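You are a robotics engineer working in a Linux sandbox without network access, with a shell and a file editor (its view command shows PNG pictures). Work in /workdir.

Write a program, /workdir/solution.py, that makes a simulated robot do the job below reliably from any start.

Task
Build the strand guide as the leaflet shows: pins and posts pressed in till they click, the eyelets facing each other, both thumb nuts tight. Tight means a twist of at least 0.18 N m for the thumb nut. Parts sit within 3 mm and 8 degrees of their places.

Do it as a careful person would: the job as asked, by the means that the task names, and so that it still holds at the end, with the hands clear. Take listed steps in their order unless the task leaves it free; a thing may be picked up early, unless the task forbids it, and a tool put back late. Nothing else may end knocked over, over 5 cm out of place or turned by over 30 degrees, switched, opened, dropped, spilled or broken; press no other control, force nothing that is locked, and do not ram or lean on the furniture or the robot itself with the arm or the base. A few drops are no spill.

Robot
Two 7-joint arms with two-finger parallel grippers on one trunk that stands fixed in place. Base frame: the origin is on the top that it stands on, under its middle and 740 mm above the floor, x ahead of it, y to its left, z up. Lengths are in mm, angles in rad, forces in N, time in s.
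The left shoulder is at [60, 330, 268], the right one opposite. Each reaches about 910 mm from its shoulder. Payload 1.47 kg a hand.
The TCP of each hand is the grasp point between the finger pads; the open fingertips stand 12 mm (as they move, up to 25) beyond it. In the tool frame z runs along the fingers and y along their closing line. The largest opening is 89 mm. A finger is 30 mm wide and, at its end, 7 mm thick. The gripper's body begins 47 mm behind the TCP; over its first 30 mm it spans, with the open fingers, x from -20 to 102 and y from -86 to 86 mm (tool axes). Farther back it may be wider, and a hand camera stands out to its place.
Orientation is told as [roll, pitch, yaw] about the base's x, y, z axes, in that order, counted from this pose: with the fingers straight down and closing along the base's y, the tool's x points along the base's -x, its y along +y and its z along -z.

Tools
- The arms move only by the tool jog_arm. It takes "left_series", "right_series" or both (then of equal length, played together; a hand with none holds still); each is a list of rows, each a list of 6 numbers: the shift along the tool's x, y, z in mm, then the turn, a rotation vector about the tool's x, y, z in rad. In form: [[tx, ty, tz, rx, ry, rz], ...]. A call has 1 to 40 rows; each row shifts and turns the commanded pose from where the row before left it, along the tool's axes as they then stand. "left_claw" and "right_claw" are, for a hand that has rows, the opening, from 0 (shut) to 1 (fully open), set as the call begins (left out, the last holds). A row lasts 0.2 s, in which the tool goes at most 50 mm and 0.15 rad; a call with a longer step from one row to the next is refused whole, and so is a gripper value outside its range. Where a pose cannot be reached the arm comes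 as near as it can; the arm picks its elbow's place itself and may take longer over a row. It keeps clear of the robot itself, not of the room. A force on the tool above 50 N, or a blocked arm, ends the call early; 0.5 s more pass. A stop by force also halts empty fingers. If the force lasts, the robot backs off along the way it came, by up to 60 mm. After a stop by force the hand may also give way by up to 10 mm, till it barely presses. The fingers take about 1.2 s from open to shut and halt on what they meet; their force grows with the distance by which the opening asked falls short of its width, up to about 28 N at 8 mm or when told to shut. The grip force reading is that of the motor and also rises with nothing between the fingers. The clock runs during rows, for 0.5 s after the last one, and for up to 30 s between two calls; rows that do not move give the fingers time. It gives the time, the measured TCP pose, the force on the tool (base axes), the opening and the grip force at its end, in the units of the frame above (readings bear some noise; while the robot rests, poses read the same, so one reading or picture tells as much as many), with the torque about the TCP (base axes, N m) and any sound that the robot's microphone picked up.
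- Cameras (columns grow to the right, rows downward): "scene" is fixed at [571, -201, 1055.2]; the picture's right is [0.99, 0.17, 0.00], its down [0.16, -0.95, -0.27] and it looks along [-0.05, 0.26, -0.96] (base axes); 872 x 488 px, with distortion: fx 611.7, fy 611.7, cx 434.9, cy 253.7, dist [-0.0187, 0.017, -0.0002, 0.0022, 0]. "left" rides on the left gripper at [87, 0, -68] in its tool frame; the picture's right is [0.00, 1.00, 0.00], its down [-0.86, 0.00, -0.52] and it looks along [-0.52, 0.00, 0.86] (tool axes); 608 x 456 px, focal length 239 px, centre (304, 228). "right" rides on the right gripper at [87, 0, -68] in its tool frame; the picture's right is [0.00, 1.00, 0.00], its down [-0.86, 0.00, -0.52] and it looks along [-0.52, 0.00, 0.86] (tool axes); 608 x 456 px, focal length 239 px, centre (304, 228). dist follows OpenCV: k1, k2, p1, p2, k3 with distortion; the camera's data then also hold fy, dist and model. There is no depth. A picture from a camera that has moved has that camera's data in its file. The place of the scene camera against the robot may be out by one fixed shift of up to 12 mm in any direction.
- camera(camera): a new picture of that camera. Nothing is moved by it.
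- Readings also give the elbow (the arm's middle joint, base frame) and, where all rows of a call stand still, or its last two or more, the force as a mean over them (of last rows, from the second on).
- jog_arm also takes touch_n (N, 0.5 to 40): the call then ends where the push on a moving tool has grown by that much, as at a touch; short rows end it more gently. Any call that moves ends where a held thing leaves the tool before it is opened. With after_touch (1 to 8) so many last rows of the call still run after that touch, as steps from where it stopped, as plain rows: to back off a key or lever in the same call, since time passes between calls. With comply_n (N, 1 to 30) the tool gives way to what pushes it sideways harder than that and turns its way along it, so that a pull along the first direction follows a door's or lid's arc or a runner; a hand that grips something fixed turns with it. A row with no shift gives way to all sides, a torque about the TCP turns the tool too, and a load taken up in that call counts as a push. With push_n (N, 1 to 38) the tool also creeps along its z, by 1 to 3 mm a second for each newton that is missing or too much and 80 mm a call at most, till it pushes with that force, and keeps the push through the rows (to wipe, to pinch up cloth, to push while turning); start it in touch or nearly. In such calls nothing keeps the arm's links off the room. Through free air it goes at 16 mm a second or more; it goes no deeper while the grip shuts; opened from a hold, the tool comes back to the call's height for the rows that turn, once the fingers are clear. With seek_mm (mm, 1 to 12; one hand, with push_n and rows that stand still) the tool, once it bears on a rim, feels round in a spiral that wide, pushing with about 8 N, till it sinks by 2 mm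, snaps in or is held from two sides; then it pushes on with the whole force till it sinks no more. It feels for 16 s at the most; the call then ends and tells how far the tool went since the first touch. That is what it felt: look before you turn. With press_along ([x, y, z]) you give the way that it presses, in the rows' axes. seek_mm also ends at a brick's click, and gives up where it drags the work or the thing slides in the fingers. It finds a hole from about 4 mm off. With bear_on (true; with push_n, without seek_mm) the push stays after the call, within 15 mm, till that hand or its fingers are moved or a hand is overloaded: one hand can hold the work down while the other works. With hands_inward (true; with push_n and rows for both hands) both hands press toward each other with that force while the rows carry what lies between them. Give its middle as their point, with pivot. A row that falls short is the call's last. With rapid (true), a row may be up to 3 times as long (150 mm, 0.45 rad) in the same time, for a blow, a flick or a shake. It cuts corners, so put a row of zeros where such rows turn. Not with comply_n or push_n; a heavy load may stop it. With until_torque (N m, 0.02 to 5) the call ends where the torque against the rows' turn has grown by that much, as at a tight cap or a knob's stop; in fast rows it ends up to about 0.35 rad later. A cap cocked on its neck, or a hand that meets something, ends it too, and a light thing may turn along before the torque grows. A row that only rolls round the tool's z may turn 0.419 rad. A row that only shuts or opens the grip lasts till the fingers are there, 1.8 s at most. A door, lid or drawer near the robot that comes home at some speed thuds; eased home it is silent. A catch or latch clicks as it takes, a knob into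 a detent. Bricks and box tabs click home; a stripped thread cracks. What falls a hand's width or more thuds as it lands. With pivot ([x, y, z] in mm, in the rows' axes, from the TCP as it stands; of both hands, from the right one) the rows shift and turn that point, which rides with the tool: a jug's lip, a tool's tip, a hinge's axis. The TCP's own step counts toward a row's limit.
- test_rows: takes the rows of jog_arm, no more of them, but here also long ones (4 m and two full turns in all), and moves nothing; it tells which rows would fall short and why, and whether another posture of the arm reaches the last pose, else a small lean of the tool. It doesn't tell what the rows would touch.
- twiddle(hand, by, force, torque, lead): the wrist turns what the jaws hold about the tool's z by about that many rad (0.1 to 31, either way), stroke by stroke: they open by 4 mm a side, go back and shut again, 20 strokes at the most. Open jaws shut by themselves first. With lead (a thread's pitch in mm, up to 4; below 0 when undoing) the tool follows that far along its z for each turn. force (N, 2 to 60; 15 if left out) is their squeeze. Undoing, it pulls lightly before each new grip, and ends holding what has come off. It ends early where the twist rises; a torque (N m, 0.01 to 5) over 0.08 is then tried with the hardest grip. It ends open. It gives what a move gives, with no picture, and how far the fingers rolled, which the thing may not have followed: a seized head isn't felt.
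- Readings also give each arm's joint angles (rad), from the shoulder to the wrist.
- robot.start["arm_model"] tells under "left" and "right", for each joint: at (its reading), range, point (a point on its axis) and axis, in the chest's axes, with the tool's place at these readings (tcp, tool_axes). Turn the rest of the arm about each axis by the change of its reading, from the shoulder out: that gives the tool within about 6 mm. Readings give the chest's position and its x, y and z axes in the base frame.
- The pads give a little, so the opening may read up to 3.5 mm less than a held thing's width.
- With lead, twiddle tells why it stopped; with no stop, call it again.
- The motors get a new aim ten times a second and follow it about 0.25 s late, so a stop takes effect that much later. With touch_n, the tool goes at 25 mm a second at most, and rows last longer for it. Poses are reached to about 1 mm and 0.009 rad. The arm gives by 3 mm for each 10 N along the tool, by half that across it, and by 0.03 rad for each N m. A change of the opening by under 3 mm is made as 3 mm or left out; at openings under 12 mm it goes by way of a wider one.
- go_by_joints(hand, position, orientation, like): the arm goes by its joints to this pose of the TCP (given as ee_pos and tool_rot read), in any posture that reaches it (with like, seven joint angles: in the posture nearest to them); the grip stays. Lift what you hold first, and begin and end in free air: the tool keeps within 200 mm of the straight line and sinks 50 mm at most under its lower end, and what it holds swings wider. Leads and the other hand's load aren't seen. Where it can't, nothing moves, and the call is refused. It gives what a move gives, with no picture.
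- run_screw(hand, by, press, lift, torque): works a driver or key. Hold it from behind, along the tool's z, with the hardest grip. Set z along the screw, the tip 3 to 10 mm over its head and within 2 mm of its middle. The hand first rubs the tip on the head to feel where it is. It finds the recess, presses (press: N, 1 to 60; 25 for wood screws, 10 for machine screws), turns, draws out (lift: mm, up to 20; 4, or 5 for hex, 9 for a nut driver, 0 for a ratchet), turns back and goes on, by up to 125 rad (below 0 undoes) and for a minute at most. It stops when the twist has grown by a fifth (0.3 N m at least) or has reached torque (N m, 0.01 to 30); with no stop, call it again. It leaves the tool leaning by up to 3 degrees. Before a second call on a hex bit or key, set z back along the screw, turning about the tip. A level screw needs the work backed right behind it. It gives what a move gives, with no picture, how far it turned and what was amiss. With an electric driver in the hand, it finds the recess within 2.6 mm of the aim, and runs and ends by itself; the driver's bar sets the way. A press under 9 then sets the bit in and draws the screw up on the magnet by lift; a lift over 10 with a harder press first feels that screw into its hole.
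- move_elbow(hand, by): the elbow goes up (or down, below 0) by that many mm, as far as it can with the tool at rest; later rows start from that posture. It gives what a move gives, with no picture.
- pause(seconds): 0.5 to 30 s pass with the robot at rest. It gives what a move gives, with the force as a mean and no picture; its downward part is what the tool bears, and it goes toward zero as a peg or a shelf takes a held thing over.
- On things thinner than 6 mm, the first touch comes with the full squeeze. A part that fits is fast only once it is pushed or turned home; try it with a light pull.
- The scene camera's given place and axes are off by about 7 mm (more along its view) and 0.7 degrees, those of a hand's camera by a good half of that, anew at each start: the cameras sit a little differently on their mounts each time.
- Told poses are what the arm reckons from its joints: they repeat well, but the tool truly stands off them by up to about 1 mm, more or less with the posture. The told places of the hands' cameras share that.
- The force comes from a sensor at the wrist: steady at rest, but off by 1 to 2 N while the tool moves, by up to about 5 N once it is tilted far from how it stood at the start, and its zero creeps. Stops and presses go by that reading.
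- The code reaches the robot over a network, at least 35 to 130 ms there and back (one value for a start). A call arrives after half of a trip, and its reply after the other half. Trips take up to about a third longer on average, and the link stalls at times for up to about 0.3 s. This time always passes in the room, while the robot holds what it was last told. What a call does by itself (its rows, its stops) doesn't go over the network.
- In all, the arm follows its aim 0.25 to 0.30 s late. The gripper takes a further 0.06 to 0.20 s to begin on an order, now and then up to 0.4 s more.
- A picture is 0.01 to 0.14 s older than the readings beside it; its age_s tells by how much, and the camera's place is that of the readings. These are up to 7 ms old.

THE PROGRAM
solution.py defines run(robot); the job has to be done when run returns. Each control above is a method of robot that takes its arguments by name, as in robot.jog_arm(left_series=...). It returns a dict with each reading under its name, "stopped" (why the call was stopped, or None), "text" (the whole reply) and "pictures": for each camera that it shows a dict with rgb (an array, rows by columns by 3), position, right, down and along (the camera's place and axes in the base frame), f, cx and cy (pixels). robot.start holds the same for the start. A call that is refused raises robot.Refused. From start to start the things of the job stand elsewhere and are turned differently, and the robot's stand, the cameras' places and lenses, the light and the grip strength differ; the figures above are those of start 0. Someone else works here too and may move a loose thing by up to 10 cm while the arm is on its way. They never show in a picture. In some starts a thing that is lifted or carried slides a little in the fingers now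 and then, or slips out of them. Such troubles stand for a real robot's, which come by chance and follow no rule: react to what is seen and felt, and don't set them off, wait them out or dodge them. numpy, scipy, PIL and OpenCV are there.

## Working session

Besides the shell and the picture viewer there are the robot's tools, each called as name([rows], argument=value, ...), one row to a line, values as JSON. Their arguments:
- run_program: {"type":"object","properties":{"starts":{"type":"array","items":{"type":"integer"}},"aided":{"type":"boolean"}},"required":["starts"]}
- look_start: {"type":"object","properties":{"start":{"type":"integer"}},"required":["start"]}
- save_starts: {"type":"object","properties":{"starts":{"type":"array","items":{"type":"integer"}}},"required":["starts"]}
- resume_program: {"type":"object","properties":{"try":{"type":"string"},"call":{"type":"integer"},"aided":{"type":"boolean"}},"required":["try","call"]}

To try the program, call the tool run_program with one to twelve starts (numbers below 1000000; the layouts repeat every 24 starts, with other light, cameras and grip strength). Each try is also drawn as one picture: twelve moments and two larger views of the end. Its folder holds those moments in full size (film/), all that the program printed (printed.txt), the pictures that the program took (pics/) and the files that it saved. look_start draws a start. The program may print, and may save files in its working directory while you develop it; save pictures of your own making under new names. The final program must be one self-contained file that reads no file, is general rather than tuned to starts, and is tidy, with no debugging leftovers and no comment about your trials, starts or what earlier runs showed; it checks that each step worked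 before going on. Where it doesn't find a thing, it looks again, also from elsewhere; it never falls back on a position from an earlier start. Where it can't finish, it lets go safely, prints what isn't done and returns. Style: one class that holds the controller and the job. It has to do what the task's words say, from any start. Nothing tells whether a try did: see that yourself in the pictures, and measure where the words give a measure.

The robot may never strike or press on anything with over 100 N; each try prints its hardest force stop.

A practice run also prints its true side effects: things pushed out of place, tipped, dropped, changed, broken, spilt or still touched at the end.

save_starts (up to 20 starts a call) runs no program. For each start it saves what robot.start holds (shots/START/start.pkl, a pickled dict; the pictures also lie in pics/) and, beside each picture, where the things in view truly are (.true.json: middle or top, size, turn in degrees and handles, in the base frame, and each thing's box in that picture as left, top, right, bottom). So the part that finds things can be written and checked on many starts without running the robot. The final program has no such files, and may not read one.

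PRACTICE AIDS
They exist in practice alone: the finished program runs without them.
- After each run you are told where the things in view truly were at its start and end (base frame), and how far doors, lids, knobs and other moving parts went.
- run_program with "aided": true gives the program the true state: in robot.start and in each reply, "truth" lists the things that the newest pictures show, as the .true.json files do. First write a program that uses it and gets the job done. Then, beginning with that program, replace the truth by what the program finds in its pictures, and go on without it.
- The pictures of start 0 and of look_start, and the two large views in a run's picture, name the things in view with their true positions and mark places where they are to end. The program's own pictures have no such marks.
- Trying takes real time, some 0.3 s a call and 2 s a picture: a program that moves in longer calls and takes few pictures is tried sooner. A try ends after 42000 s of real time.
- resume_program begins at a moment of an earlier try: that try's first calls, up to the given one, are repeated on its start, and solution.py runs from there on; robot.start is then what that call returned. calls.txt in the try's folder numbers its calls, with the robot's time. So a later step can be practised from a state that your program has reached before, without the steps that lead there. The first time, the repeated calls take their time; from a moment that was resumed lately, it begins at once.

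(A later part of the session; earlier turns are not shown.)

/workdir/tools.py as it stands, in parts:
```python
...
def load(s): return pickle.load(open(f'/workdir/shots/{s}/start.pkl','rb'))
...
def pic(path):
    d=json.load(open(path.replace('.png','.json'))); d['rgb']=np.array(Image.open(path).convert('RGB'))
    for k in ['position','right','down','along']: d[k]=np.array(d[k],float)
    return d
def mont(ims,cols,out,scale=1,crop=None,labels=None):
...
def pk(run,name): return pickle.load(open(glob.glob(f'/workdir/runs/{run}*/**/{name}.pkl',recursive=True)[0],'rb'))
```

run_program(starts=[0])

```text
start 0: the program ran to its end; ended at 583 s after 484 calls; force stops 1, the hardest at 50 N; side effects: none; picture: runs/011_start0/film.png
truly, at the start (base frame, mm): strand guide base middle [444.0, 113.0, 29.0], turned 36.0 degrees; grooved roller middle [266.0, -274.0, 11.0], turned 41.0 degrees; grooved roller middle [327.0, -221.0, 11.0], turned 41.0 degrees; grooved roller middle [387.0, -168.0, 11.0], turned 41.0 degrees; grooved roller middle [247.0, -191.0, 11.0], turned 41.0 degrees; grooved roller middle [307.0, -138.0, 11.0], turned 41.0 degrees; spacer sleeve middle [780.0, 197.0, 15.0], turned 49.0 degrees; spacer sleeve middle [822.0, 245.0, 15.0], turned 49.0 degrees; roller guard middle [685.0, 321.0, 33.0], turned 49.0 degrees; axle pin middle [143.0, -163.0, 25.0], turned 41.0 degrees; axle pin middle [180.0, -130.0, 25.0], turned 41.0 degrees; axle pin middle [218.0, -97.0, 25.0], turned 41.0 degrees; axle pin middle [256.0, -64.0, 25.0], turned 41.0 degrees; axle pin middle [293.0, -31.0, 25.0], turned 41.0 degrees; eyelet post middle [729.0, 237.0, 22.0], turned 49.0 degrees; thumb nut middle [731.0, 155.0, 12.0],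 turned 49.0 degrees
truly, at the end (base frame, mm): strand guide base middle [442.0, 114.0, 29.0], turned 36.0 degrees; grooved roller middle [452.0, 100.0, 31.0], turned 18.0 degrees; grooved roller middle [408.0, 110.0, 31.0], turned -54.0 degrees; grooved roller middle [457.0, 145.0, 31.0], turned -53.0 degrees; grooved roller middle [403.0, 65.0, 31.0], turned 17.0 degrees; grooved roller middle [500.0, 136.0, 32.0], turned -54.0 degrees; spacer sleeve middle [362.0, 97.0, 29.0], turned 3.0 degrees; spacer sleeve middle [484.0, 184.0, 29.0], turned 3.0 degrees; roller guard middle [685.0, 321.0, 33.0], turned 49.0 degrees; axle pin middle [403.0, 66.0, 28.0], turned -14.0 degrees; axle pin middle [452.0, 101.0, 28.0], turned -14.0 degrees; axle pin middle [500.0, 136.0, 29.0], turned -54.0 degrees; axle pin middle [408.0, 110.0, 28.0], turned -54.0 degrees; axle pin middle [457.0, 145.0, 28.0], turned -53.0 degrees; eyelet post middle [356.0, 52.0, 25.0], turned 36.0 degrees; thumb nut middle [731.0, 156.0, 12.0], turned 49.0 degrees
r [0.4 0.4 0.5] 0.004 F [-0.1, 0.9, 1.0] w 17.6  ['hardest press of base, trunk or arm so far: 37 N'] 
press l [485.  183.5  55.2] err [0.5 1.  0.6] 0.002 F [0.0, 0.7, 2.0] w 17.6  ['hardest press of base, trunk or arm so far: 37 N'] 
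press l [485.  183.5  52.1] err [0.5 0.7 0.5] 0.002 F [0.0, 0.0, 1.5] w 17.6  ['hardest press of base, trunk or arm so far: 37 N'] 
press l [485.3 183.5  49.8] err [0.8 0.7 1.2] 0.002 F [0.1, 0.3, 2.1] w 17.6  ['hardest press of base, trunk or arm so far: 37 N'] 
press l [485.5 183.5  49.8] err [1.  0.6 4.2] 0.003 F [-0.7, -0.6, 6.7] w 17.6  ['hardest press of base, trunk or arm so far: 37 N'] 
slv1 left -0.09915217459871428
unload l [484.7 183.3  49.9] err [0.5 0.7 1.3] 0.003 F [1.4, 0.3, 2.2] w 17.6  ['hardest press of base, trunk or arm so far: 37 N'] 
grip l [484.  183.3  49.3]  F [-0.3, 0.3, 1.4] w 27.6  ['hardest press of base, trunk or arm so far: 37 N'] 
mv l [484.6 184.  129. ] err [-0.1  0.7 -1. ] 0.002 F [-0.1, 0.0, 1.3] w 27.6  ['hardest press of base, trunk or arm so far: 37 N'] 
mv l [483.8 182.4 198.3] err [-0.9 -0.9 -1.7] 0.001 F [-0.4, 0.2, 1.4] w 27.6  ['hardest press of base, trunk or arm so far: 37 N'] 
mv l [485.7 183.9 200.5] err [1.  0.6 0.5] 0.001 F [-0.2, 0.2, 1.4] w 27.6  ['hardest press of base, trunk or arm so far: 37 N'] 
go l [685.5 321.1 150.2] err [0.5 0.1 0.2] 0.004 F [0.4, -0.1, 1.0] w 27.6  ['hardest press of base, trunk or arm so far: 37 N'] [ 0.01  0.6   0.    1.43 -0.    1.11 -0.7 ]
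grip l [685.  320.6 149.9]  F [0.0, -0.1, 0.8] w 88.8  ['hardest press of base, trunk or arm so far: 37 N'] 
mv l [685.3 320.3  89.4] err [ 0.3 -0.7 -0.6] 0.004 F [-0.1, 0.2, 0.6] w 88.8  ['hardest press of base, trunk or arm so far: 37 N'] 
mv l [660.  350.2 120. ] err [0.  0.2 0. ] 0.005 F [-0.1, 0.3, 0.7] w 88.8  ['hardest press of base, trunk or arm so far: 37 N'] 
mv l [640.2 350.  119.4] err [ 0.2  0.  -0.6] 0.005 F [-0.2, 0.5, 1.3] w 88.8  ['hardest press of base, trunk or arm so far: 37 N'] 
go l [445.  113.4 139.9] err [ 0.7  0.7 -0.1] 0.002 F [-0.1, -0.1, 0.9] w 88.8  ['hardest press of base, trunk or arm so far: 37 N'] [ 0.43  0.03  0.09  2.28 -0.01  0.84 -0.42]
go l [444.2 112.7 139.5] err [-0.1  0.  -0.5] 0.004 F [0.1, -0.3, 0.8] w 88.8  ['hardest press of base, trunk or arm so far: 37 N'] [0.44 0.03 0.08 2.28 0.   0.83 1.15]
go l [444.4 113.  160. ] err [0.1 0.3 0. ] 0.003 F [-0.1, -0.2, 0.6] w 88.8  ['hardest press of base, trunk or arm so far: 37 N'] [ 0.43 -0.01  0.08  2.26  0.    0.89  2.72]
```

```bash
cd /workdir; P=runs/011_start0/printed.txt; grep -n "left -\?[0-9]\|^miss\|^seek\|snap\|limit" $P | sed "s/'hardest press[^']*'//" | cut -c1-210 | awk '{printf "%s\n",$0}' | sed 's/\([0-9]\.[0-9][0-9]\)[0-9]*/\1/g' | grep -v "^[0-9]*:miss"; grep -n -m1 -B4 "hardest press" $P | cut -c1-200
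```

```text
15:left 6.20
21:press r [458.2 143.7  50.2] err [ 4.1  2.7 11.8] 0.01 F [-0.9, -0.5, 12.9] w 8.0  ['heard: snap'] 
22:pin0 left 0.00
43:left 7.39
50:press r [409.7 108.   49.2] err [ 4.2  5.1 12.6] 0.01 F [-0.2, 0.8, 0.2] w 8.0 stopped in row 2 (right hand): the force on the tool passed its limit  ['heard: snap'] 
51:pin1 left -1.0
67:left 6.50
72:press r [501.7 135.2  50.8] err [2.3 2.4 9.7] 0.01 F [-0.7, -0.6, 10.0] w 8.0  ['heard: snap'] 
73:pin2 left 1.20
93:left 6.89
99:press r [453.5  99.1  50.1] err [ 3.8  3.9 11.3] 0.01 F [0.9, 0.6, 12.4] w 8.0  ['heard: snap'] 
100:pin3 left 0.19
120:left 7.09
126:press r [405.7  63.2  50. ] err [ 3.7  3.7 10.9] 0.01 F [-0.8, 0.0, 14.8] w 8.0  ['heard: snap'] 
127:pin4 left -0.00
147:left 1.99
150:rol0 left 1.99
169:left 2.41
172:rol1 left 2.41
190:left 3.19
193:rol2 left 2.99
211:left 2.0
214:rol3 left 2.0
233:left 1.89
236:rol4 left 1.89
257:left 9.40
258:seek l [359.   50.1  52.6]  F [-0.2, 0.5, 2.5] w 26.0 stopped in row 3 (left hand): it sank and bears again, or is held from ['the left tool went since the first touch: [-1.0, 1.0, -8.0]'] 
263:press l [359.4  50.1  51.1] err [ 4.4 -3.5  5.4] 0.01 F [-1.1, 2.0, 27.1] w 26.0  ['heard: snap'] 
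264:post0 left -0.19
284:left 1.59
289:press l [528.9 175.5  51.4] err [ 4.9 -2.9 13.6] 0.01 F [-1.1, 0.6, 20.9] w 26.0  ['heard: snap'] 
290:post1 left 0.19
311:left 39.20
312:seek l [363.   95.3  50. ]  F [-0.2, 0.5, 2.2] w 17.6 stopped in row 3 (left hand): it sank and bears again, or is held from ['the left tool went since the first touch: [-1.9, 1.6, -39.5]'] 
314:slv0 left -0.29
333:left 37.70
348:slv1 left -0.09
318-mv l [362.1  96.7 129.7] err [-0.6  0.7 -0.3] 0.006 F [-0.2, 0.4, 0.7] w 27.6   
319-go l [821.7 244.6 129.6] err [-0.3 -0.4 -0.4] 0.003 F [-0.1, 0.2, 0.7] w 27.6   [ 0.11  0.93  0.01  1.06  0.01  0.81 -0.04]
320-grip l [821.7 244.5 129.8]  F [0.1, 0.2, 0.6] w 35.6   
321-mv l [821.7 244.3  60.8] err [-0.3 -0.7  0.2] 0.003 F [0.1, 0.8, 1.2] w 35.6  ['the left upper arm leant on something, up to 17 N'] 
322:mv l [821.7 244.2  38.1] err [-0.3 -0.8  2.1] 0.004 F [0.1, 0.9, 1.4] w 35.6  ['the left upper arm leant on something, up to 34 N', 'hardest press of base, trunk or arm so far: 34 N'] 
```

```bash
cd /workdir; ls runs/011_start0/film | head -20; python3 -c "
from tools import *
a=load(24)['pictures']['scene']['rgb']; b=load(10)['pictures']['scene']['rgb']
mont([a,pic('runs/004_start0/pics/003_scene.png')['rgb']],2,'tmp/a.png',1)
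"; grep -n "leant" runs/011_start0/printed.txt | cut -c1-150
```

```text
00_0s.png
01_24s.png
02_59s.png
03_79s.png
04_102s.png
05_144s.png
06_179s.png
07_248s.png
08_308s.png
09_382s.png
10_525s.png
11_583s.png
302:mv l [780.2 197.   36.2] err [0.2 0.  0.2] 0.004 F [0.3, 0.4, 1.1] w 36.0  ['the left upper arm leant on something, up to 14 N'] 
303:grip l [780.2 197.   36.2]  F [0.1, 0.1, 1.0] w 17.6  ['the left upper arm leant on something, up to 11 N'] 
304:mv l [780.7 197.1 130. ] err [0.7 0.1 0. ] 0.003 F [-0.2, 0.5, 1.2] w 17.6  ['the left upper arm leant on something, up to 11 N'] 
321:mv l [821.7 244.3  60.8] err [-0.3 -0.7  0.2] 0.003 F [0.1, 0.8, 1.2] w 35.6  ['the left upper arm leant on something, up to 17 N'] 
322:mv l [821.7 244.2  38.1] err [-0.3 -0.8  2.1] 0.004 F [0.1, 0.9, 1.4] w 35.6  ['the left upper arm leant on something, up to 34 N', 'hardest press
323:mv l [823.3 245.3  37.4] err [1.3 0.3 1.4] 0.005 F [-0.6, 0.1, 0.9] w 35.6  ['the left upper arm leant on something, up to 37 N', 'hardest press o
324:grip l [822.5 245.5  35.9]  F [0.0, 0.9, 0.9] w 17.6  ['the left upper arm leant on something, up to 36 N', 'hardest press of base, trunk or arm s
325:mv l [822.2 245.2 127.9] err [ 0.2  0.2 -2.1] 0.005 F [-0.3, 0.6, 1.0] w 17.6  ['the left upper arm leant on something, up to 36 N', 'hardest pres
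```

View /workdir/tmp/a.png

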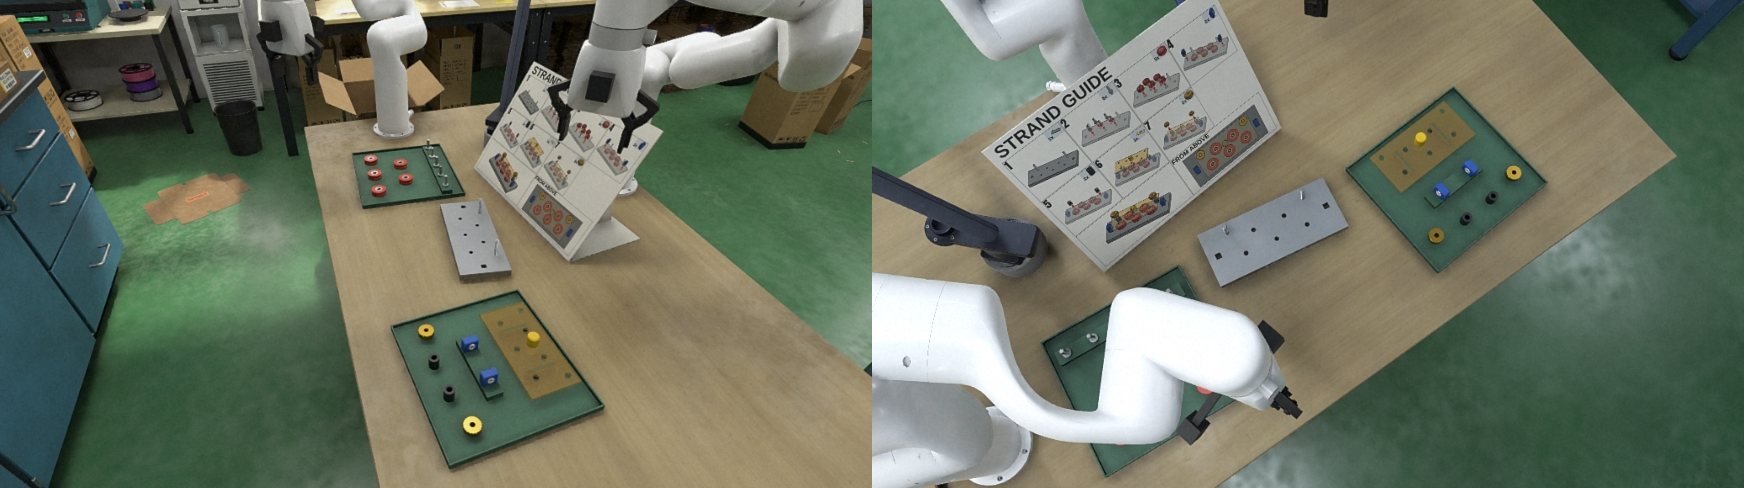

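```bash
cd /workdir; ls; cat tools.py; cat lib0.py; cat e.py; cat kin.py
```

```text
e.py
geo1.py
geo2.py
kin.py
kin2.py
lib0.py
pics
runs
shots
solution.py
start0
tmp
tools.py
import pickle, json, numpy as np, cv2
from PIL import Image
def load(s): return pickle.load(open(f'/workdir/shots/{s}/start.pkl','rb'))
def truth(s):
    out={}
    for c in ['scene','left','right']:
        for t in json.load(open(f'/workdir/shots/{s}/pics/000_{c}.true.json'))['things']:
            out[(t['name'],tuple(t['centre']))]=t
    return list(out.values())
def ray(p,uv):
    uv=np.array(uv,float).reshape(-1,1,2)
    K=np.array([[p['f'],0,p['cx']],[0,p.get('fy',p['f']),p['cy']],[0,0,1]])
    n=cv2.undistortPoints(uv,K,np.array(p.get('dist',np.zeros(5)),float)).reshape(-1,2)
    return n[:,:1]*np.array(p['right'])+n[:,1:]*np.array(p['down'])+np.array(p['along'])
def onz(p,uv,z):
    r=ray(p,uv); o=np.array(p['position'])
    return o+r*((z-o[2])/r[:,2:3])
import glob,os
def pic(path):
    d=json.load(open(path.replace('.png','.json'))); d['rgb']=np.array(Image.open(path).convert('RGB'))
    for k in ['position','right','down','along']: d[k]=np.array(d[k],float)
    return d
def mont(ims,cols,out,scale=1,crop=None,labels=None):
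    L=[]
    for k,i in enumerate(ims):
        lab=labels[k] if labels else None
        if isinstance(i,str):
            lab=lab or os.path.basename(i)[:-4]; i=np.array(Image.open(i).convert('RGB'))
        if crop: i=i[crop[1]:crop[3],crop[0]:crop[2]]
        if i.ndim==2: i=np.dstack([i]*3)
        i=cv2.resize(np.ascontiguousarray(i),None,fx=scale,fy=scale,interpolation=cv2.INTER_CUBIC if scale>1 else cv2.INTER_AREA)
        if lab: cv2.putText(i,str(lab),(3,14),0,0.5,(255,255,0),1)
        L.append(i)
    h=max(i.shape[0] for i in L); w=max(i.shape[1] for i in L)
    rows=-(-len(L)//cols); M=np.zeros((rows*h,cols*w,3),np.uint8)
    for k,i in enumerate(L): M[k//cols*h:k//cols*h+i.shape[0],k%cols*w:k%cols*w+i.shape[1]]=i
    Image.fromarray(M).save(out)
def pk(run,name): return pickle.load(open(glob.glob(f'/workdir/runs/{run}*/**/{name}.pkl',recursive=True)[0],'rb'))
import numpy as np, pickle, cv2, os
from scipy.spatial.transform import Rotation as Rot
from scipy.optimize import least_squares
np.set_printoptions(suppress=True,precision=2,linewidth=150)
R0=np.diag([-1.,1.,-1.]); d=np.radians; UP=np.array([0,0,1.])
def ori(yaw,tilt=0.):
    return Rot.from_euler('z',yaw).as_matrix()@Rot.from_euler('y',-tilt).as_matrix()@R0
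def fk(m,q):
    R=np.eye(3);t=np.array([0,0,268.])
    for p,a,dd in zip(np.array(m['point']),np.array(m['axis']),np.array(q)-m['at']):
        Q=Rot.from_rotvec(a/np.linalg.norm(a)*dd).as_matrix(); t=t+R@(p-Q@p);R=R@Q
    return R@m['tcp']+t,R@np.array(m['tool_axes']).T
class J:
    def __init__(s,robot):
        s.r=robot; s.st=robot.start; s.M=robot.start.get('arm_model') or pickle.load(open('/workdir/shots/0/start.pkl','rb'))['arm_model']
        s.aim={h:s.pose(h) for h in ('left','right')}
    def pose(s,h): return np.array(s.st[h+'_ee_pos']),Rot.from_euler('xyz',s.st[h+'_tool_rot']).as_matrix()@R0
    def F(s,h): return np.array(s.st[h+'_ft_force'])
    def rep(s,h,tag,p=None,R=None):
        r=s.st;q,Q=s.pose(h)
        extra=[l for l in r['text'].split('\n') if not l.startswith(('left','right','chest','time_s','stop'))]
        print(tag,h[0],q,'' if p is None else 'err %s %.3f'%((q-p).round(1),Rot.from_matrix(Q.T@R).magnitude()),'F',r[h+'_ft_force'],'w',r[h+'_gripper_width'],(r['stopped'] or '')[:70],extra or '', np.array(r[h+'_joint angles']) if tag in('go','J') else '')
    def move(s,h,p,R=None,step=40,tag='mv',free=True,**kw):
        p0,Ra=s.aim[h]; p=np.array(p,float); R=Ra if R is None else R
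        w=Rot.from_matrix(Ra.T@R).as_rotvec()
        n=int(max(1,np.ceil(np.linalg.norm(p-p0)/step),np.ceil(np.linalg.norm(w)/0.14)))
        rows=[]
        for i in range(n):
            Ri=Ra@Rot.from_rotvec(w*i/n).as_matrix()
            rows.append([*(Ri.T@(p-p0)/n),*(w/n)])
        s.st=s.r.jog_arm(**{h+'_series':np.array(rows+[[0]*6]).tolist()},**kw); s.rep(h,tag,p,R)
        s.aim[h]=(p,R)
        if s.st['stopped']: s.aim[h]=(s.pose(h)[0],R)
        elif free and np.linalg.norm(s.pose(h)[0]-p)>2:
            s.aim[h]=s.pose(h); s.move(h,p,R,free=False)
    def by(s,h,v,**kw): s.move(h,s.aim[h][0]+v,free=False,**kw)
    def still(s,h,n=2,tag='still',**kw):
        s.st=s.r.jog_arm(**{h+'_series':[[0]*6]*n},**kw); s.rep(h,tag)
    def ik(s,h,p,R,flip=0):
        m=s.M[h];lo,hi=np.array(m['range']).T;sg=m['axis'][0][2]
        v=np.array(p[:2])-m['point'][0][:2];az=np.arctan2(v[1],v[0])
        rel=(np.arctan2(R[1,1],R[0,1])-np.pi/2-az)%(2*np.pi)
        seed=np.array([az,0.1,0,1.9,0,1.2,np.pi-rel])
        if flip: seed=np.array([az+.8*flip,-.2,-.7*flip,2.8,2.8*flip,-.5,(2*np.pi-rel-2.8*flip)%(2*np.pi)-np.pi])
        seed[::2]*=sg
        def f(q):
            a,b=fk(m,q);return np.r_[(a-p),300*Rot.from_matrix(b@R.T).as_rotvec(),(q-seed)*.3]
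        r=least_squares(f,np.clip(seed,lo+.1,hi-.1),bounds=(lo+.05,hi-.05));return r.x
    def hop(s,h,q,a=None,b=None):
        if a is None: a,b=fk(s.M[h],q)
        s.st=s.r.go_by_joints(hand=h,position=list(map(float,a)),orientation=Rot.from_matrix(b@R0).as_euler('xyz').tolist(),like=q.tolist())
    def go(s,h,p,R,flip=0):
        q=s.ik(h,p,R,flip);q0=np.array(s.st[h+'_joint angles'])
        if abs(q-q0)[4]>1.6:
            az=.4
            A=np.array([az+.84,-.26,-.71,2.49,2.92,-.86,0]);B=np.array([az,-.19,0,2.49,0,.85,0])
            if flip: A,B=B,A
            A[6]=q0[6];B[6]=q[6]
            for t in np.linspace(0,1,11): s.hop(h,A+(B-A)*t)
        s.hop(h,q,p,R);s.rep(h,'go',np.array(p),R)
        s.aim[h]=(np.array(p,float),R)
    def grip(s,h,w,n=1):
        s.st=s.r.jog_arm(**{h+'_series':[[0]*6]*n,h+'_claw':w/89.}); s.rep(h,'grip')
    def cam(s,h,name):
        r=s.r.camera(camera=h); p,R=s.pose(h if h!='scene' else 'left')
        pickle.dump((r['pictures'][h],p,R),open(name+'.pkl','wb')); return r['pictures'][h]
    def pick(s,h,top,z,R,w,name,flip=0,dx=0):
        H=130
        s.move(h,[*s.aim[h][0][:2],max(H,s.aim[h][0][2])])
        p=np.array([top[0],top[1],z])-R[:,0]*dx
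        s.go(h,[*p[:2],H],R,flip);s.grip(h,w)
        s.move(h,[*p[:2],top[2]+35]); s.cam(h,name+'_pre')
        s.move(h,p,step=8,touch_n=8);s.grip(h,0);s.cam(h,name+'_got')
        a,b=s.pose(h);held=b.T@(np.array(top)-a);held[1]=0
        s.move(h,[*p[:2],H]);return held
    def unload(s,h):
        for i in range(6):
            F=s.F(h)
            if np.linalg.norm(F)<3: break
            s.by(h,F/2.2,tag='unload')
        s.aim[h]=(s.pose(h)[0],s.aim[h][1])
    def place(s,h,held,top,depth,R,name,press=0):
        top=np.array(top);p=top-R@held
        s.go(h,[*p[:2],s.aim[h][0][2]],R)
        s.move(h,p+UP*(depth+12));s.cam(h,name+'_hov')
        for dz in (4,4):
            a,b=s.pose(h);e=top-(a+b@held);s.by(h,[e[0],e[1],-dz],tag='fine')
        a,b=s.pose(h);print('miss',top-(a+b@held))
        s.move(h,[*s.aim[h][0][:2],p[2]-2],step=2,touch_n=4,tag='touch',free=False)
        left=s.pose(h)[0][2]-p[2];print('left',left)
        if left>depth-1.5:
            s.still(h,3,push_n=10,seek_mm=4,press_along=(R.T@-UP).tolist(),tag='seek')
        for i in range(14):
            F=s.F(h);left=s.pose(h)[0][2]-p[2]
            if 'snap' in s.st['text'] or F[2]>(press or 6): break
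            s.by(h,[F[0]/2.2,F[1]/2.2,-3],tag='press')
        print(name,'left',s.pose(h)[0][2]-p[2])
        s.unload(h);s.cam(h,name+'_in')
    def leave(s,h,w,name):
        s.grip(h,w);s.move(h,[*s.aim[h][0][:2],130]);s.cam(h,name+'_done')
def base(x,y,z): return Rot.from_euler('z',.636).as_matrix()@[x,y,0]+[444.3,112.66,z]
HOLES=[(30,16.5),(-30,16.5),(60,-16.5),(0,-16.5),(-60,-16.5)]
def run(robot):
    j=J(robot);h='right'
    j.go('left',[450,600,380],ori(d(100)))
    pins=[(293.3,-31.2),(255.6,-64),(218,-97),(180.2,-129.8),(142.6,-162.6)]
    for k in range(5):
        held=j.pick(h,[*pins[k],44.6],47,ori(d(221 if k<3 else 180)),26,'pin%d'%k,0 if k<3 else 1)
        j.place(h,held,base(*HOLES[k],47.6),10,ori(.636+np.pi/2),'pin%d'%k,38);j.leave(h,24,'pin%d'%k)
    rol=[(387.2,-168.3),(326.5,-221),(307.3,-138.3),(266,-273.6),(247,-191)]
    for k in range(5):
        held=j.pick(h,[*rol[k],17.6],31,ori(d(221 if k<3 else 150)),52,'rol%d'%k,0 if k<3 else 1,-4)
        j.place(h,held,base(*HOLES[k],35.6),26,ori(.636+np.pi/2),'rol%d'%k);j.leave(h,44,'rol%d'%k)
    j.go(h,[500,-450,300],ori(d(100)))
    h='left'
    j.go(h,[620,300,250],ori(d(150)))
    for k,(p,t) in enumerate([((729,237),0),((774.4,289.7),-15)]):
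        held=j.pick(h,[*p,38.6],48,ori(d(229),d(t)),42,'post%d'%k)
        j.place(h,held,base(-106+212*k,0,41.6),10,ori(.636+np.pi,d(t)),'post%d'%k,38);j.leave(h,40,'post%d'%k)
    for k,(p,t) in enumerate([((780,197),-12),((822,245),-20)]):
        held=j.pick(h,[*p,25.6],36,ori(d(172),d(t)),36,'slv%d'%k)
        j.place(h,held,base(-75+150*k,32,39.6),40,ori(.636+np.pi/2,d(t)),'slv%d'%k);j.leave(h,28,'slv%d'%k)
    j.move(h,[*j.aim[h][0][:2],200]);j.go(h,[685,321,150],ori(d(139)));j.grip(h,89);j.cam(h,'guardA')
    j.move(h,[685,321,90]);j.cam(h,'guardB')
    j.move(h,[660,350,120],ori(d(229)));j.cam(h,'guardC')
    j.move(h,[640,350,120],ori(d(139),d(-20)));j.cam(h,'guardD')
    j.go(h,base(0,0,140),ori(.636+np.pi/2));j.cam(h,'asmA')
    j.go(h,base(0,0,140),ori(.636+np.pi));j.cam(h,'asmB')
    j.go(h,base(0,0,160),ori(.636+1.5*np.pi));j.cam(h,'asmC')
from tools import *
from scipy.spatial.transform import Rotation as Rot
from scipy.optimize import least_squares
R0=np.diag([-1.,1.,-1.])
def ori(yaw,tilt=0.): return Rot.from_euler('z',yaw).as_matrix()@Rot.from_euler('y',-tilt).as_matrix()@R0
def fk(m,q):
    R=np.eye(3);t=np.array([0,0,268.]);pts=[];ax=[]
    for p,a,d in zip(np.array(m['point']),np.array(m['axis']),np.array(q)-m['at']):
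        pts.append(R@p+t);ax.append(R@a)
        Q=Rot.from_rotvec(a/np.linalg.norm(a)*d).as_matrix(); t=t+R@(p-Q@p);R=R@Q
    return R@m['tcp']+t,R@np.array(m['tool_axes']).T,np.array(pts),np.array(ax)
if __name__=='__main__':
  np.set_printoptions(suppress=True,precision=2,linewidth=150)
  for s in (0,1,8):
   M=load(s)['arm_model']
   for h in ('left','right'):
    p,R,pts,ax=fk(M[h],np.zeros(7))
    print(s,h,p,R.round(2).tolist());
    if s==0: print(np.c_[pts,ax])
  m=M['right']
  print(m['range'])
  for j4 in (0,.2,.4,1,2,2.5,2.8,3,3.159): p,R,pts,ax=fk(m,[0,0,0,j4,0,0,0]);print(j4,np.linalg.norm(pts[4]-pts[0]))
  for s in range(28): d=load(s);print(s,d['left_joint angles'],d['right_joint angles'])
```

```bash
cd /workdir; cat geo1.py; cat geo2.py; ls runs; ls runs/011_start0 | head -100; tail -30 runs/011_start0/calls.txt
```

```text
from tools import *
from scipy.optimize import least_squares
from scipy.spatial.transform import Rotation as Rot
from scipy.ndimage import map_coordinates
def proj(p,P,c=np.zeros(6)):
    C=np.array([p['right'],p['down'],p['along']]).T
    u,_,vt=np.linalg.svd(C);C=u@vt
    q=((np.asarray(P,float)-p['position'])@C-c[:3])@Rot.from_rotvec(c[3:]).as_matrix()
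    return q[...,:2]/q[...,2:]*p['f']+[p['cx'],p['cy']]
def edges(img,uv,nrm,r,sign):
    t=np.arange(-r,r+.01,.25)
    pts=uv[:,None]+nrm[:,None]*t[None,:,None]
    if img.ndim==2:
        pr=map_coordinates(img,[pts[...,1],pts[...,0]],order=3,mode='nearest')
        g=(pr[:,4:]-pr[:,:-4])*sign
    else:
        pr=np.stack([map_coordinates(img[...,k],[pts[...,1],pts[...,0]],order=3,mode='nearest') for k in range(3)],-1)
        g=np.linalg.norm(pr[:,4:]-pr[:,:-4],axis=-1)
    k=np.clip(g.argmax(1),1,g.shape[1]-2);i=np.arange(len(g))
    a,b,c=g[i,k-1],g[i,k],g[i,k+1]
    d=np.clip((a-c)/(2*(a-2*b+c)-1e-9),-1,1)
    ok=(uv>3).all(1)&(uv[:,0]<604)&(uv[:,1]<452)
    return uv+nrm*(t[k+2]+d*.25)[:,None],b*ok
if __name__=='__main__':
  V=[pk('005','base%d'%k)[0] for k in range(7)]+[pic('runs/004_start0/pics/%03d_right.png'%k) for k in (5,7,10,12,15)]
  # params: cam6, base x y yaw z, hx, hy1, hx2, hy2, r, sx, sy, s, L, W
  x0=np.array([0,0,0,0,0,0,444,113,np.radians(36),14, 60,-16,30,16,4,107,0,5,125,52.])
  def model(x):
    hx,hy1,hx2,hy2,r,sx,sy,s,L,W=x[10:]
    P=[];N=[];K=[]
    a=np.linspace(0,2*np.pi,16,endpoint=False);e=np.c_[np.cos(a),np.sin(a)]
    for c in [(-hx,hy1),(0,hy1),(hx,hy1),(-hx2,hy2),(hx2,hy2)]: P+=list(c+r*e);N+=list(e);K+=[0]*16
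    for c in [(-sx,sy),(sx,sy)]:
      for n in np.array([(1,0),(0,1),(-1,0),(0,-1.)]):
        for t in (-.5,0,.5): P.append(c+n*s+n[::-1]*t*s);N.append(n);K.append(0)
    for n in np.array([(1,0),(0,1),(-1,0),(0,-1.)]):
        for t in np.linspace(-.9,.9,15): P.append((n+n[::-1]*t)*[L,W]);N.append(n);K.append(1)
    R=Rot.from_euler('z',x[8]).as_matrix()
    P=np.c_[P,np.zeros(len(P))]@R.T+[x[6],x[7],x[9]];N=np.c_[N,np.zeros(len(N))]@R.T
    return P,N,np.array(K)
  p=V[0]; g=p['rgb'].mean(2)
  n,l,st,ce=cv2.connectedComponentsWithStats((g<60).astype(np.uint8))
  Q=onz(p,ce[(st[:,4]>20)&(st[:,4]<400)],14)-[444,113,0]
  Q=Q@Rot.from_euler('z',np.radians(36)).as_matrix(); Q=Q[(abs(Q[:,0])<125)&(abs(Q[:,1])<50)];print(Q.round(1))
  x=np.r_[x0,np.zeros(6*len(V))]
  def cam(x,k): return x[:6]+x[20+6*k:26+6*k]
  for r in (7,5,3,2,2):
    obs=[]
    P,N,K=model(x[:20])
    for k,p in enumerate(V):
      uv=proj(p,P,cam(x,k));T=np.cross([0,0,1],N);t=proj(p,P+T*.1,cam(x,k))-uv;n=t[:,::-1]*[1,-1];n/=np.linalg.norm(n,axis=1)[:,None]
      n*=np.sign(((proj(p,P+N*.1,cam(x,k))-uv)*n).sum(1))[:,None]
      g=p['rgb'].astype(float)
      q,s=edges(g.mean(2),uv,n,r,1);q2,s2=edges(g[...,2],uv,n,r,-1)
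      q[K==1]=q2[K==1];s[K==1]=s2[K==1]
      obs.append((q,n,s>15))
    def res(x):
      P,_,_=model(x[:20])
      return np.concatenate([(((proj(p,P,cam(x,k))-o[0])*o[1]).sum(1))[o[2]] for k,(p,o) in enumerate(zip(V,obs))]+[(x[20:].reshape(-1,6)/[.5,.5,.5,.002,.002,.002]).ravel()*.3])
    s=least_squares(res,x,loss='soft_l1',f_scale=.3);x=s.x;print(np.median(abs(s.fun)).round(3),x[:20].round(3))
  print(x[20:].reshape(-1,6).round(3))
from geo1 import *
np.set_printoptions(suppress=True,precision=2,linewidth=150)
c=np.array([-.787,-1.847,-2.479,-.001,-.0015,.0007])
def rect(p,o,yaw,z,W,H,s,c=c):
    X,Y=np.meshgrid(np.arange(-W,W,1/s),np.arange(H,-H,-1/s))
    P=np.stack([X,Y,0*X],-1)@Rot.from_euler('z',yaw).as_matrix().T+[o[0],o[1],z]
    uv=proj(p,P,c).astype(np.float32)
    im=cv2.remap(p['rgb'],uv[...,0],uv[...,1],cv2.INTER_CUBIC)
    for x in range(-W,W,10): im[:6,int((x+W)*s)]=(255,0,0);im[::12,int((x+W)*s)]=(255,0,0)
    for y in range(-H,H,10): im[int((y+H)*s),::12]=(255,0,0)
    return im
if __name__=='__main__':
  V=[pk('005','base%d'%k)[0] for k in (3,5)]+[pic('runs/004_start0/pics/%03d_right.png'%k) for k in (10,15)]
  Rb=Rot.from_euler('z',.636).as_matrix()
  I=[]
  for z in (17.4,57.5):
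    for sx in (-75,75):
      o=Rb@[sx,35,0]+[444.3,112.66,0]
      I+=[rect(p,o,.636,z,10,10,10) for p in V]
  mont(I,8,'tmp/a.png')
  V=[pic('runs/004_start0/pics/%03d_left.png'%k) for k in (27,29)]
  mont([rect(p,(685,321),np.radians(49),23,100,50,4,np.zeros(6)) for p in V],2,'tmp/b.png')
002_start1
004_start0
005_start0
006_start0
007_start0
008_start0
009_start0
010_start0
011_start0
asmA.pkl
asmB.pkl
asmC.pkl
calls.txt
film
film.png
guardA.pkl
guardB.pkl
guardC.pkl
guardD.pkl
pics
pin0_done.pkl
pin0_got.pkl
pin0_hov.pkl
pin0_in.pkl
pin0_pre.pkl
pin1_done.pkl
pin1_got.pkl
pin1_hov.pkl
pin1_in.pkl
pin1_pre.pkl
pin2_done.pkl
pin2_got.pkl
pin2_hov.pkl
pin2_in.pkl
pin2_pre.pkl
pin3_done.pkl
pin3_got.pkl
pin3_hov.pkl
pin3_in.pkl
pin3_pre.pkl
pin4_done.pkl
pin4_got.pkl
pin4_hov.pkl
pin4_in.pkl
pin4_pre.pkl
post0_done.pkl
post0_got.pkl
post0_hov.pkl
post0_in.pkl
post0_pre.pkl
post1_done.pkl
post1_got.pkl
post1_hov.pkl
post1_in.pkl
post1_pre.pkl
printed.txt
rol0_done.pkl
rol0_got.pkl
rol0_hov.pkl
rol0_in.pkl
rol0_pre.pkl
rol1_done.pkl
rol1_got.pkl
rol1_hov.pkl
rol1_in.pkl
rol1_pre.pkl
rol2_done.pkl
rol2_got.pkl
rol2_hov.pkl
rol2_in.pkl
rol2_pre.pkl
rol3_done.pkl
rol3_got.pkl
rol3_hov.pkl
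rol3_in.pkl
rol3_pre.pkl
rol4_done.pkl
rol4_got.pkl
rol4_hov.pkl
rol4_in.pkl
rol4_pre.pkl
slv0_done.pkl
slv0_got.pkl
slv0_hov.pkl
slv0_in.pkl
slv0_pre.pkl
slv1_done.pkl
slv1_got.pkl
slv1_hov.pkl
slv1_in.pkl
slv1_pre.pkl
solution.py
455 547.8 s jog_arm
456 548.8 s jog_arm
457 549.8 s jog_arm
458 550.9 s jog_arm
459 551.9 s jog_arm
460 552.9 s jog_arm
461 553.9 s jog_arm
462 555.0 s jog_arm
463 556.0 s jog_arm
464 556.1 s camera
465 557.3 s jog_arm
466 558.9 s jog_arm
467 559.0 s camera
468 561.0 s jog_arm
469 562.0 s jog_arm
470 564.0 s go_by_joints
471 565.6 s jog_arm
472 565.7 s camera
473 566.9 s jog_arm
474 567.0 s camera
475 570.3 s jog_arm
476 570.3 s camera
477 573.6 s jog_arm
478 573.7 s camera
479 576.1 s go_by_joints
480 576.2 s camera
481 579.6 s go_by_joints
482 579.6 s camera
483 582.2 s go_by_joints
484 582.5 s camera
```

```bash
cd /workdir; cat > tmp/v.py <<'E'
import sys; sys.path.insert(0,'/workdir')
from tools import *
N=['guardA','guardB','guardC','guardD','asmA','asmB']
mont([pk('011',n)[0]['rgb'] for n in N],3,'tmp/a.png',labels=N)
E
python tmp/v.py; tail -40 runs/011_start0/printed.txt | cut -c1-260
```

```text
mv l [821.7 244.2  38.1] err [-0.3 -0.8  2.1] 0.004 F [0.1, 0.9, 1.4] w 35.6  ['the left upper arm leant on something, up to 34 N', 'hardest press of base, trunk or arm so far: 34 N'] 
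mv l [823.3 245.3  37.4] err [1.3 0.3 1.4] 0.005 F [-0.6, 0.1, 0.9] w 35.6  ['the left upper arm leant on something, up to 37 N', 'hardest press of base, trunk or arm so far: 37 N'] 
grip l [822.5 245.5  35.9]  F [0.0, 0.9, 0.9] w 17.6  ['the left upper arm leant on something, up to 36 N', 'hardest press of base, trunk or arm so far: 37 N'] 
mv l [822.2 245.2 127.9] err [ 0.2  0.2 -2.1] 0.005 F [-0.3, 0.6, 1.0] w 17.6  ['the left upper arm leant on something, up to 36 N', 'hardest press of base, trunk or arm so far: 37 N'] 
mv l [822.2 245.3 129.5] err [ 0.2  0.3 -0.5] 0.003 F [0.0, 0.7, 1.3] w 17.6  ['hardest press of base, trunk or arm so far: 37 N'] 
go l [485.7 181.7 129.6] err [-0.2 -0.9 -0.4] 0.003 F [0.0, 0.8, 1.6] w 17.6  ['hardest press of base, trunk or arm so far: 37 N'] [ 0.29 -0.05  0.    2.5   0.48  0.46 -1.05]
mv l [486.  182.2 101.5] err [ 0.1 -0.4 -0.4] 0.003 F [0.0, 0.1, 1.5] w 17.6  ['hardest press of base, trunk or arm so far: 37 N'] 
fine l [485.8 182.6  97.6] err [-0.  -0.4 -0.3] 0.003 F [0.1, 0.8, 1.3] w 17.6  ['hardest press of base, trunk or arm so far: 37 N'] 
fine l [486.2 182.4  93.6] err [ 0.3 -0.6 -0.3] 0.003 F [-0.1, 0.5, 1.4] w 17.6  ['hardest press of base, trunk or arm so far: 37 N'] 
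miss [ -0.28   0.19 -43.7 ]
touch l [486.  182.6  87.6] err [ 0.1 -0.4 39.7] 0.003 F [-0.2, 0.8, 1.0] w 17.6 stopped in row 5 (left hand): the force on the tool changed by as much ['hardest press of base, trunk or arm so far: 37 N'] 
left 37.70084782540128
press l [485.9 182.5  84.6] err [-0.  -0.5  0. ] 0.003 F [0.1, 0.1, 1.4] w 17.6  ['hardest press of base, trunk or arm so far: 37 N'] 
press l [485.7 182.6  82.1] err [-0.3 -0.4  0.5] 0.003 F [0.0, 1.0, 1.4] w 17.6  ['hardest press of base, trunk or arm so far: 37 N'] 
press l [485.5 183.3  78.9] err [-0.5 -0.2  0.3] 0.006 F [-1.7, -2.3, 0.6] w 17.6  ['hardest press of base, trunk or arm so far: 37 N'] 
press l [485.6 183.4  75.9] err [0.4 1.  0.3] 0.004 F [-0.9, -0.2, 1.9] w 17.6  ['hardest press of base, trunk or arm so far: 37 N'] 
press l [484.9 183.3  72.8] err [0.1 1.  0.2] 0.003 F [-0.3, 0.7, 1.7] w 17.6  ['hardest press of base, trunk or arm so far: 37 N'] 
press l [485.  183.4  71. ] err [0.4 0.8 1.4] 0.003 F [-0.3, 0.7, 1.5] w 17.6  ['hardest press of base, trunk or arm so far: 37 N'] 
press l [485.  183.4  67.7] err [0.5 0.4 1.1] 0.003 F [0.0, 0.0, 1.3] w 17.6  ['hardest press of base, trunk or arm so far: 37 N'] 
press l [485.1 183.5  64.5] err [0.6 0.5 0.9] 0.003 F [-0.1, 0.4, 1.4] w 17.6  ['hardest press of base, trunk or arm so far: 37 N'] 
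press l [485.  183.6  62. ] err [0.5 0.5 1.4] 0.002 F [0.1, -2.4, 2.4] w 17.6  ['hardest press of base, trunk or arm so far: 37 N'] 
press l [484.9 182.5  58.1] err [0.4 0.4 0.5] 0.004 F [-0.1, 0.9, 1.0] w 17.6  ['hardest press of base, trunk or arm so far: 37 N'] 
press l [485.  183.5  55.2] err [0.5 1.  0.6] 0.002 F [0.0, 0.7, 2.0] w 17.6  ['hardest press of base, trunk or arm so far: 37 N'] 
press l [485.  183.5  52.1] err [0.5 0.7 0.5] 0.002 F [0.0, 0.0, 1.5] w 17.6  ['hardest press of base, trunk or arm so far: 37 N'] 
press l [485.3 183.5  49.8] err [0.8 0.7 1.2] 0.002 F [0.1, 0.3, 2.1] w 17.6  ['hardest press of base, trunk or arm so far: 37 N'] 
press l [485.5 183.5  49.8] err [1.  0.6 4.2] 0.003 F [-0.7, -0.6, 6.7] w 17.6  ['hardest press of base, trunk or arm so far: 37 N'] 
slv1 left -0.09915217459871428
unload l [484.7 183.3  49.9] err [0.5 0.7 1.3] 0.003 F [1.4, 0.3, 2.2] w 17.6  ['hardest press of base, trunk or arm so far: 37 N'] 
grip l [484.  183.3  49.3]  F [-0.3, 0.3, 1.4] w 27.6  ['hardest press of base, trunk or arm so far: 37 N'] 
mv l [484.6 184.  129. ] err [-0.1  0.7 -1. ] 0.002 F [-0.1, 0.0, 1.3] w 27.6  ['hardest press of base, trunk or arm so far: 37 N'] 
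mv l [483.8 182.4 198.3] err [-0.9 -0.9 -1.7] 0.001 F [-0.4, 0.2, 1.4] w 27.6  ['hardest press of base, trunk or arm so far: 37 N'] 
mv l [485.7 183.9 200.5] err [1.  0.6 0.5] 0.001 F [-0.2, 0.2, 1.4] w 27.6  ['hardest press of base, trunk or arm so far: 37 N'] 
go l [685.5 321.1 150.2] err [0.5 0.1 0.2] 0.004 F [0.4, -0.1, 1.0] w 27.6  ['hardest press of base, trunk or arm so far: 37 N'] [ 0.01  0.6   0.    1.43 -0.    1.11 -0.7 ]
grip l [685.  320.6 149.9]  F [0.0, -0.1, 0.8] w 88.8  ['hardest press of base, trunk or arm so far: 37 N'] 
mv l [685.3 320.3  89.4] err [ 0.3 -0.7 -0.6] 0.004 F [-0.1, 0.2, 0.6] w 88.8  ['hardest press of base, trunk or arm so far: 37 N'] 
mv l [660.  350.2 120. ] err [0.  0.2 0. ] 0.005 F [-0.1, 0.3, 0.7] w 88.8  ['hardest press of base, trunk or arm so far: 37 N'] 
mv l [640.2 350.  119.4] err [ 0.2  0.  -0.6] 0.005 F [-0.2, 0.5, 1.3] w 88.8  ['hardest press of base, trunk or arm so far: 37 N'] 
go l [445.  113.4 139.9] err [ 0.7  0.7 -0.1] 0.002 F [-0.1, -0.1, 0.9] w 88.8  ['hardest press of base, trunk or arm so far: 37 N'] [ 0.43  0.03  0.09  2.28 -0.01  0.84 -0.42]
go l [444.2 112.7 139.5] err [-0.1  0.  -0.5] 0.004 F [0.1, -0.3, 0.8] w 88.8  ['hardest press of base, trunk or arm so far: 37 N'] [0.44 0.03 0.08 2.28 0.   0.83 1.15]
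go l [444.4 113.  160. ] err [0.1 0.3 0. ] 0.003 F [-0.1, -0.2, 0.6] w 88.8  ['hardest press of base, trunk or arm so far: 37 N'] [ 0.43 -0.01  0.08  2.26  0.    0.89  2.72]
```

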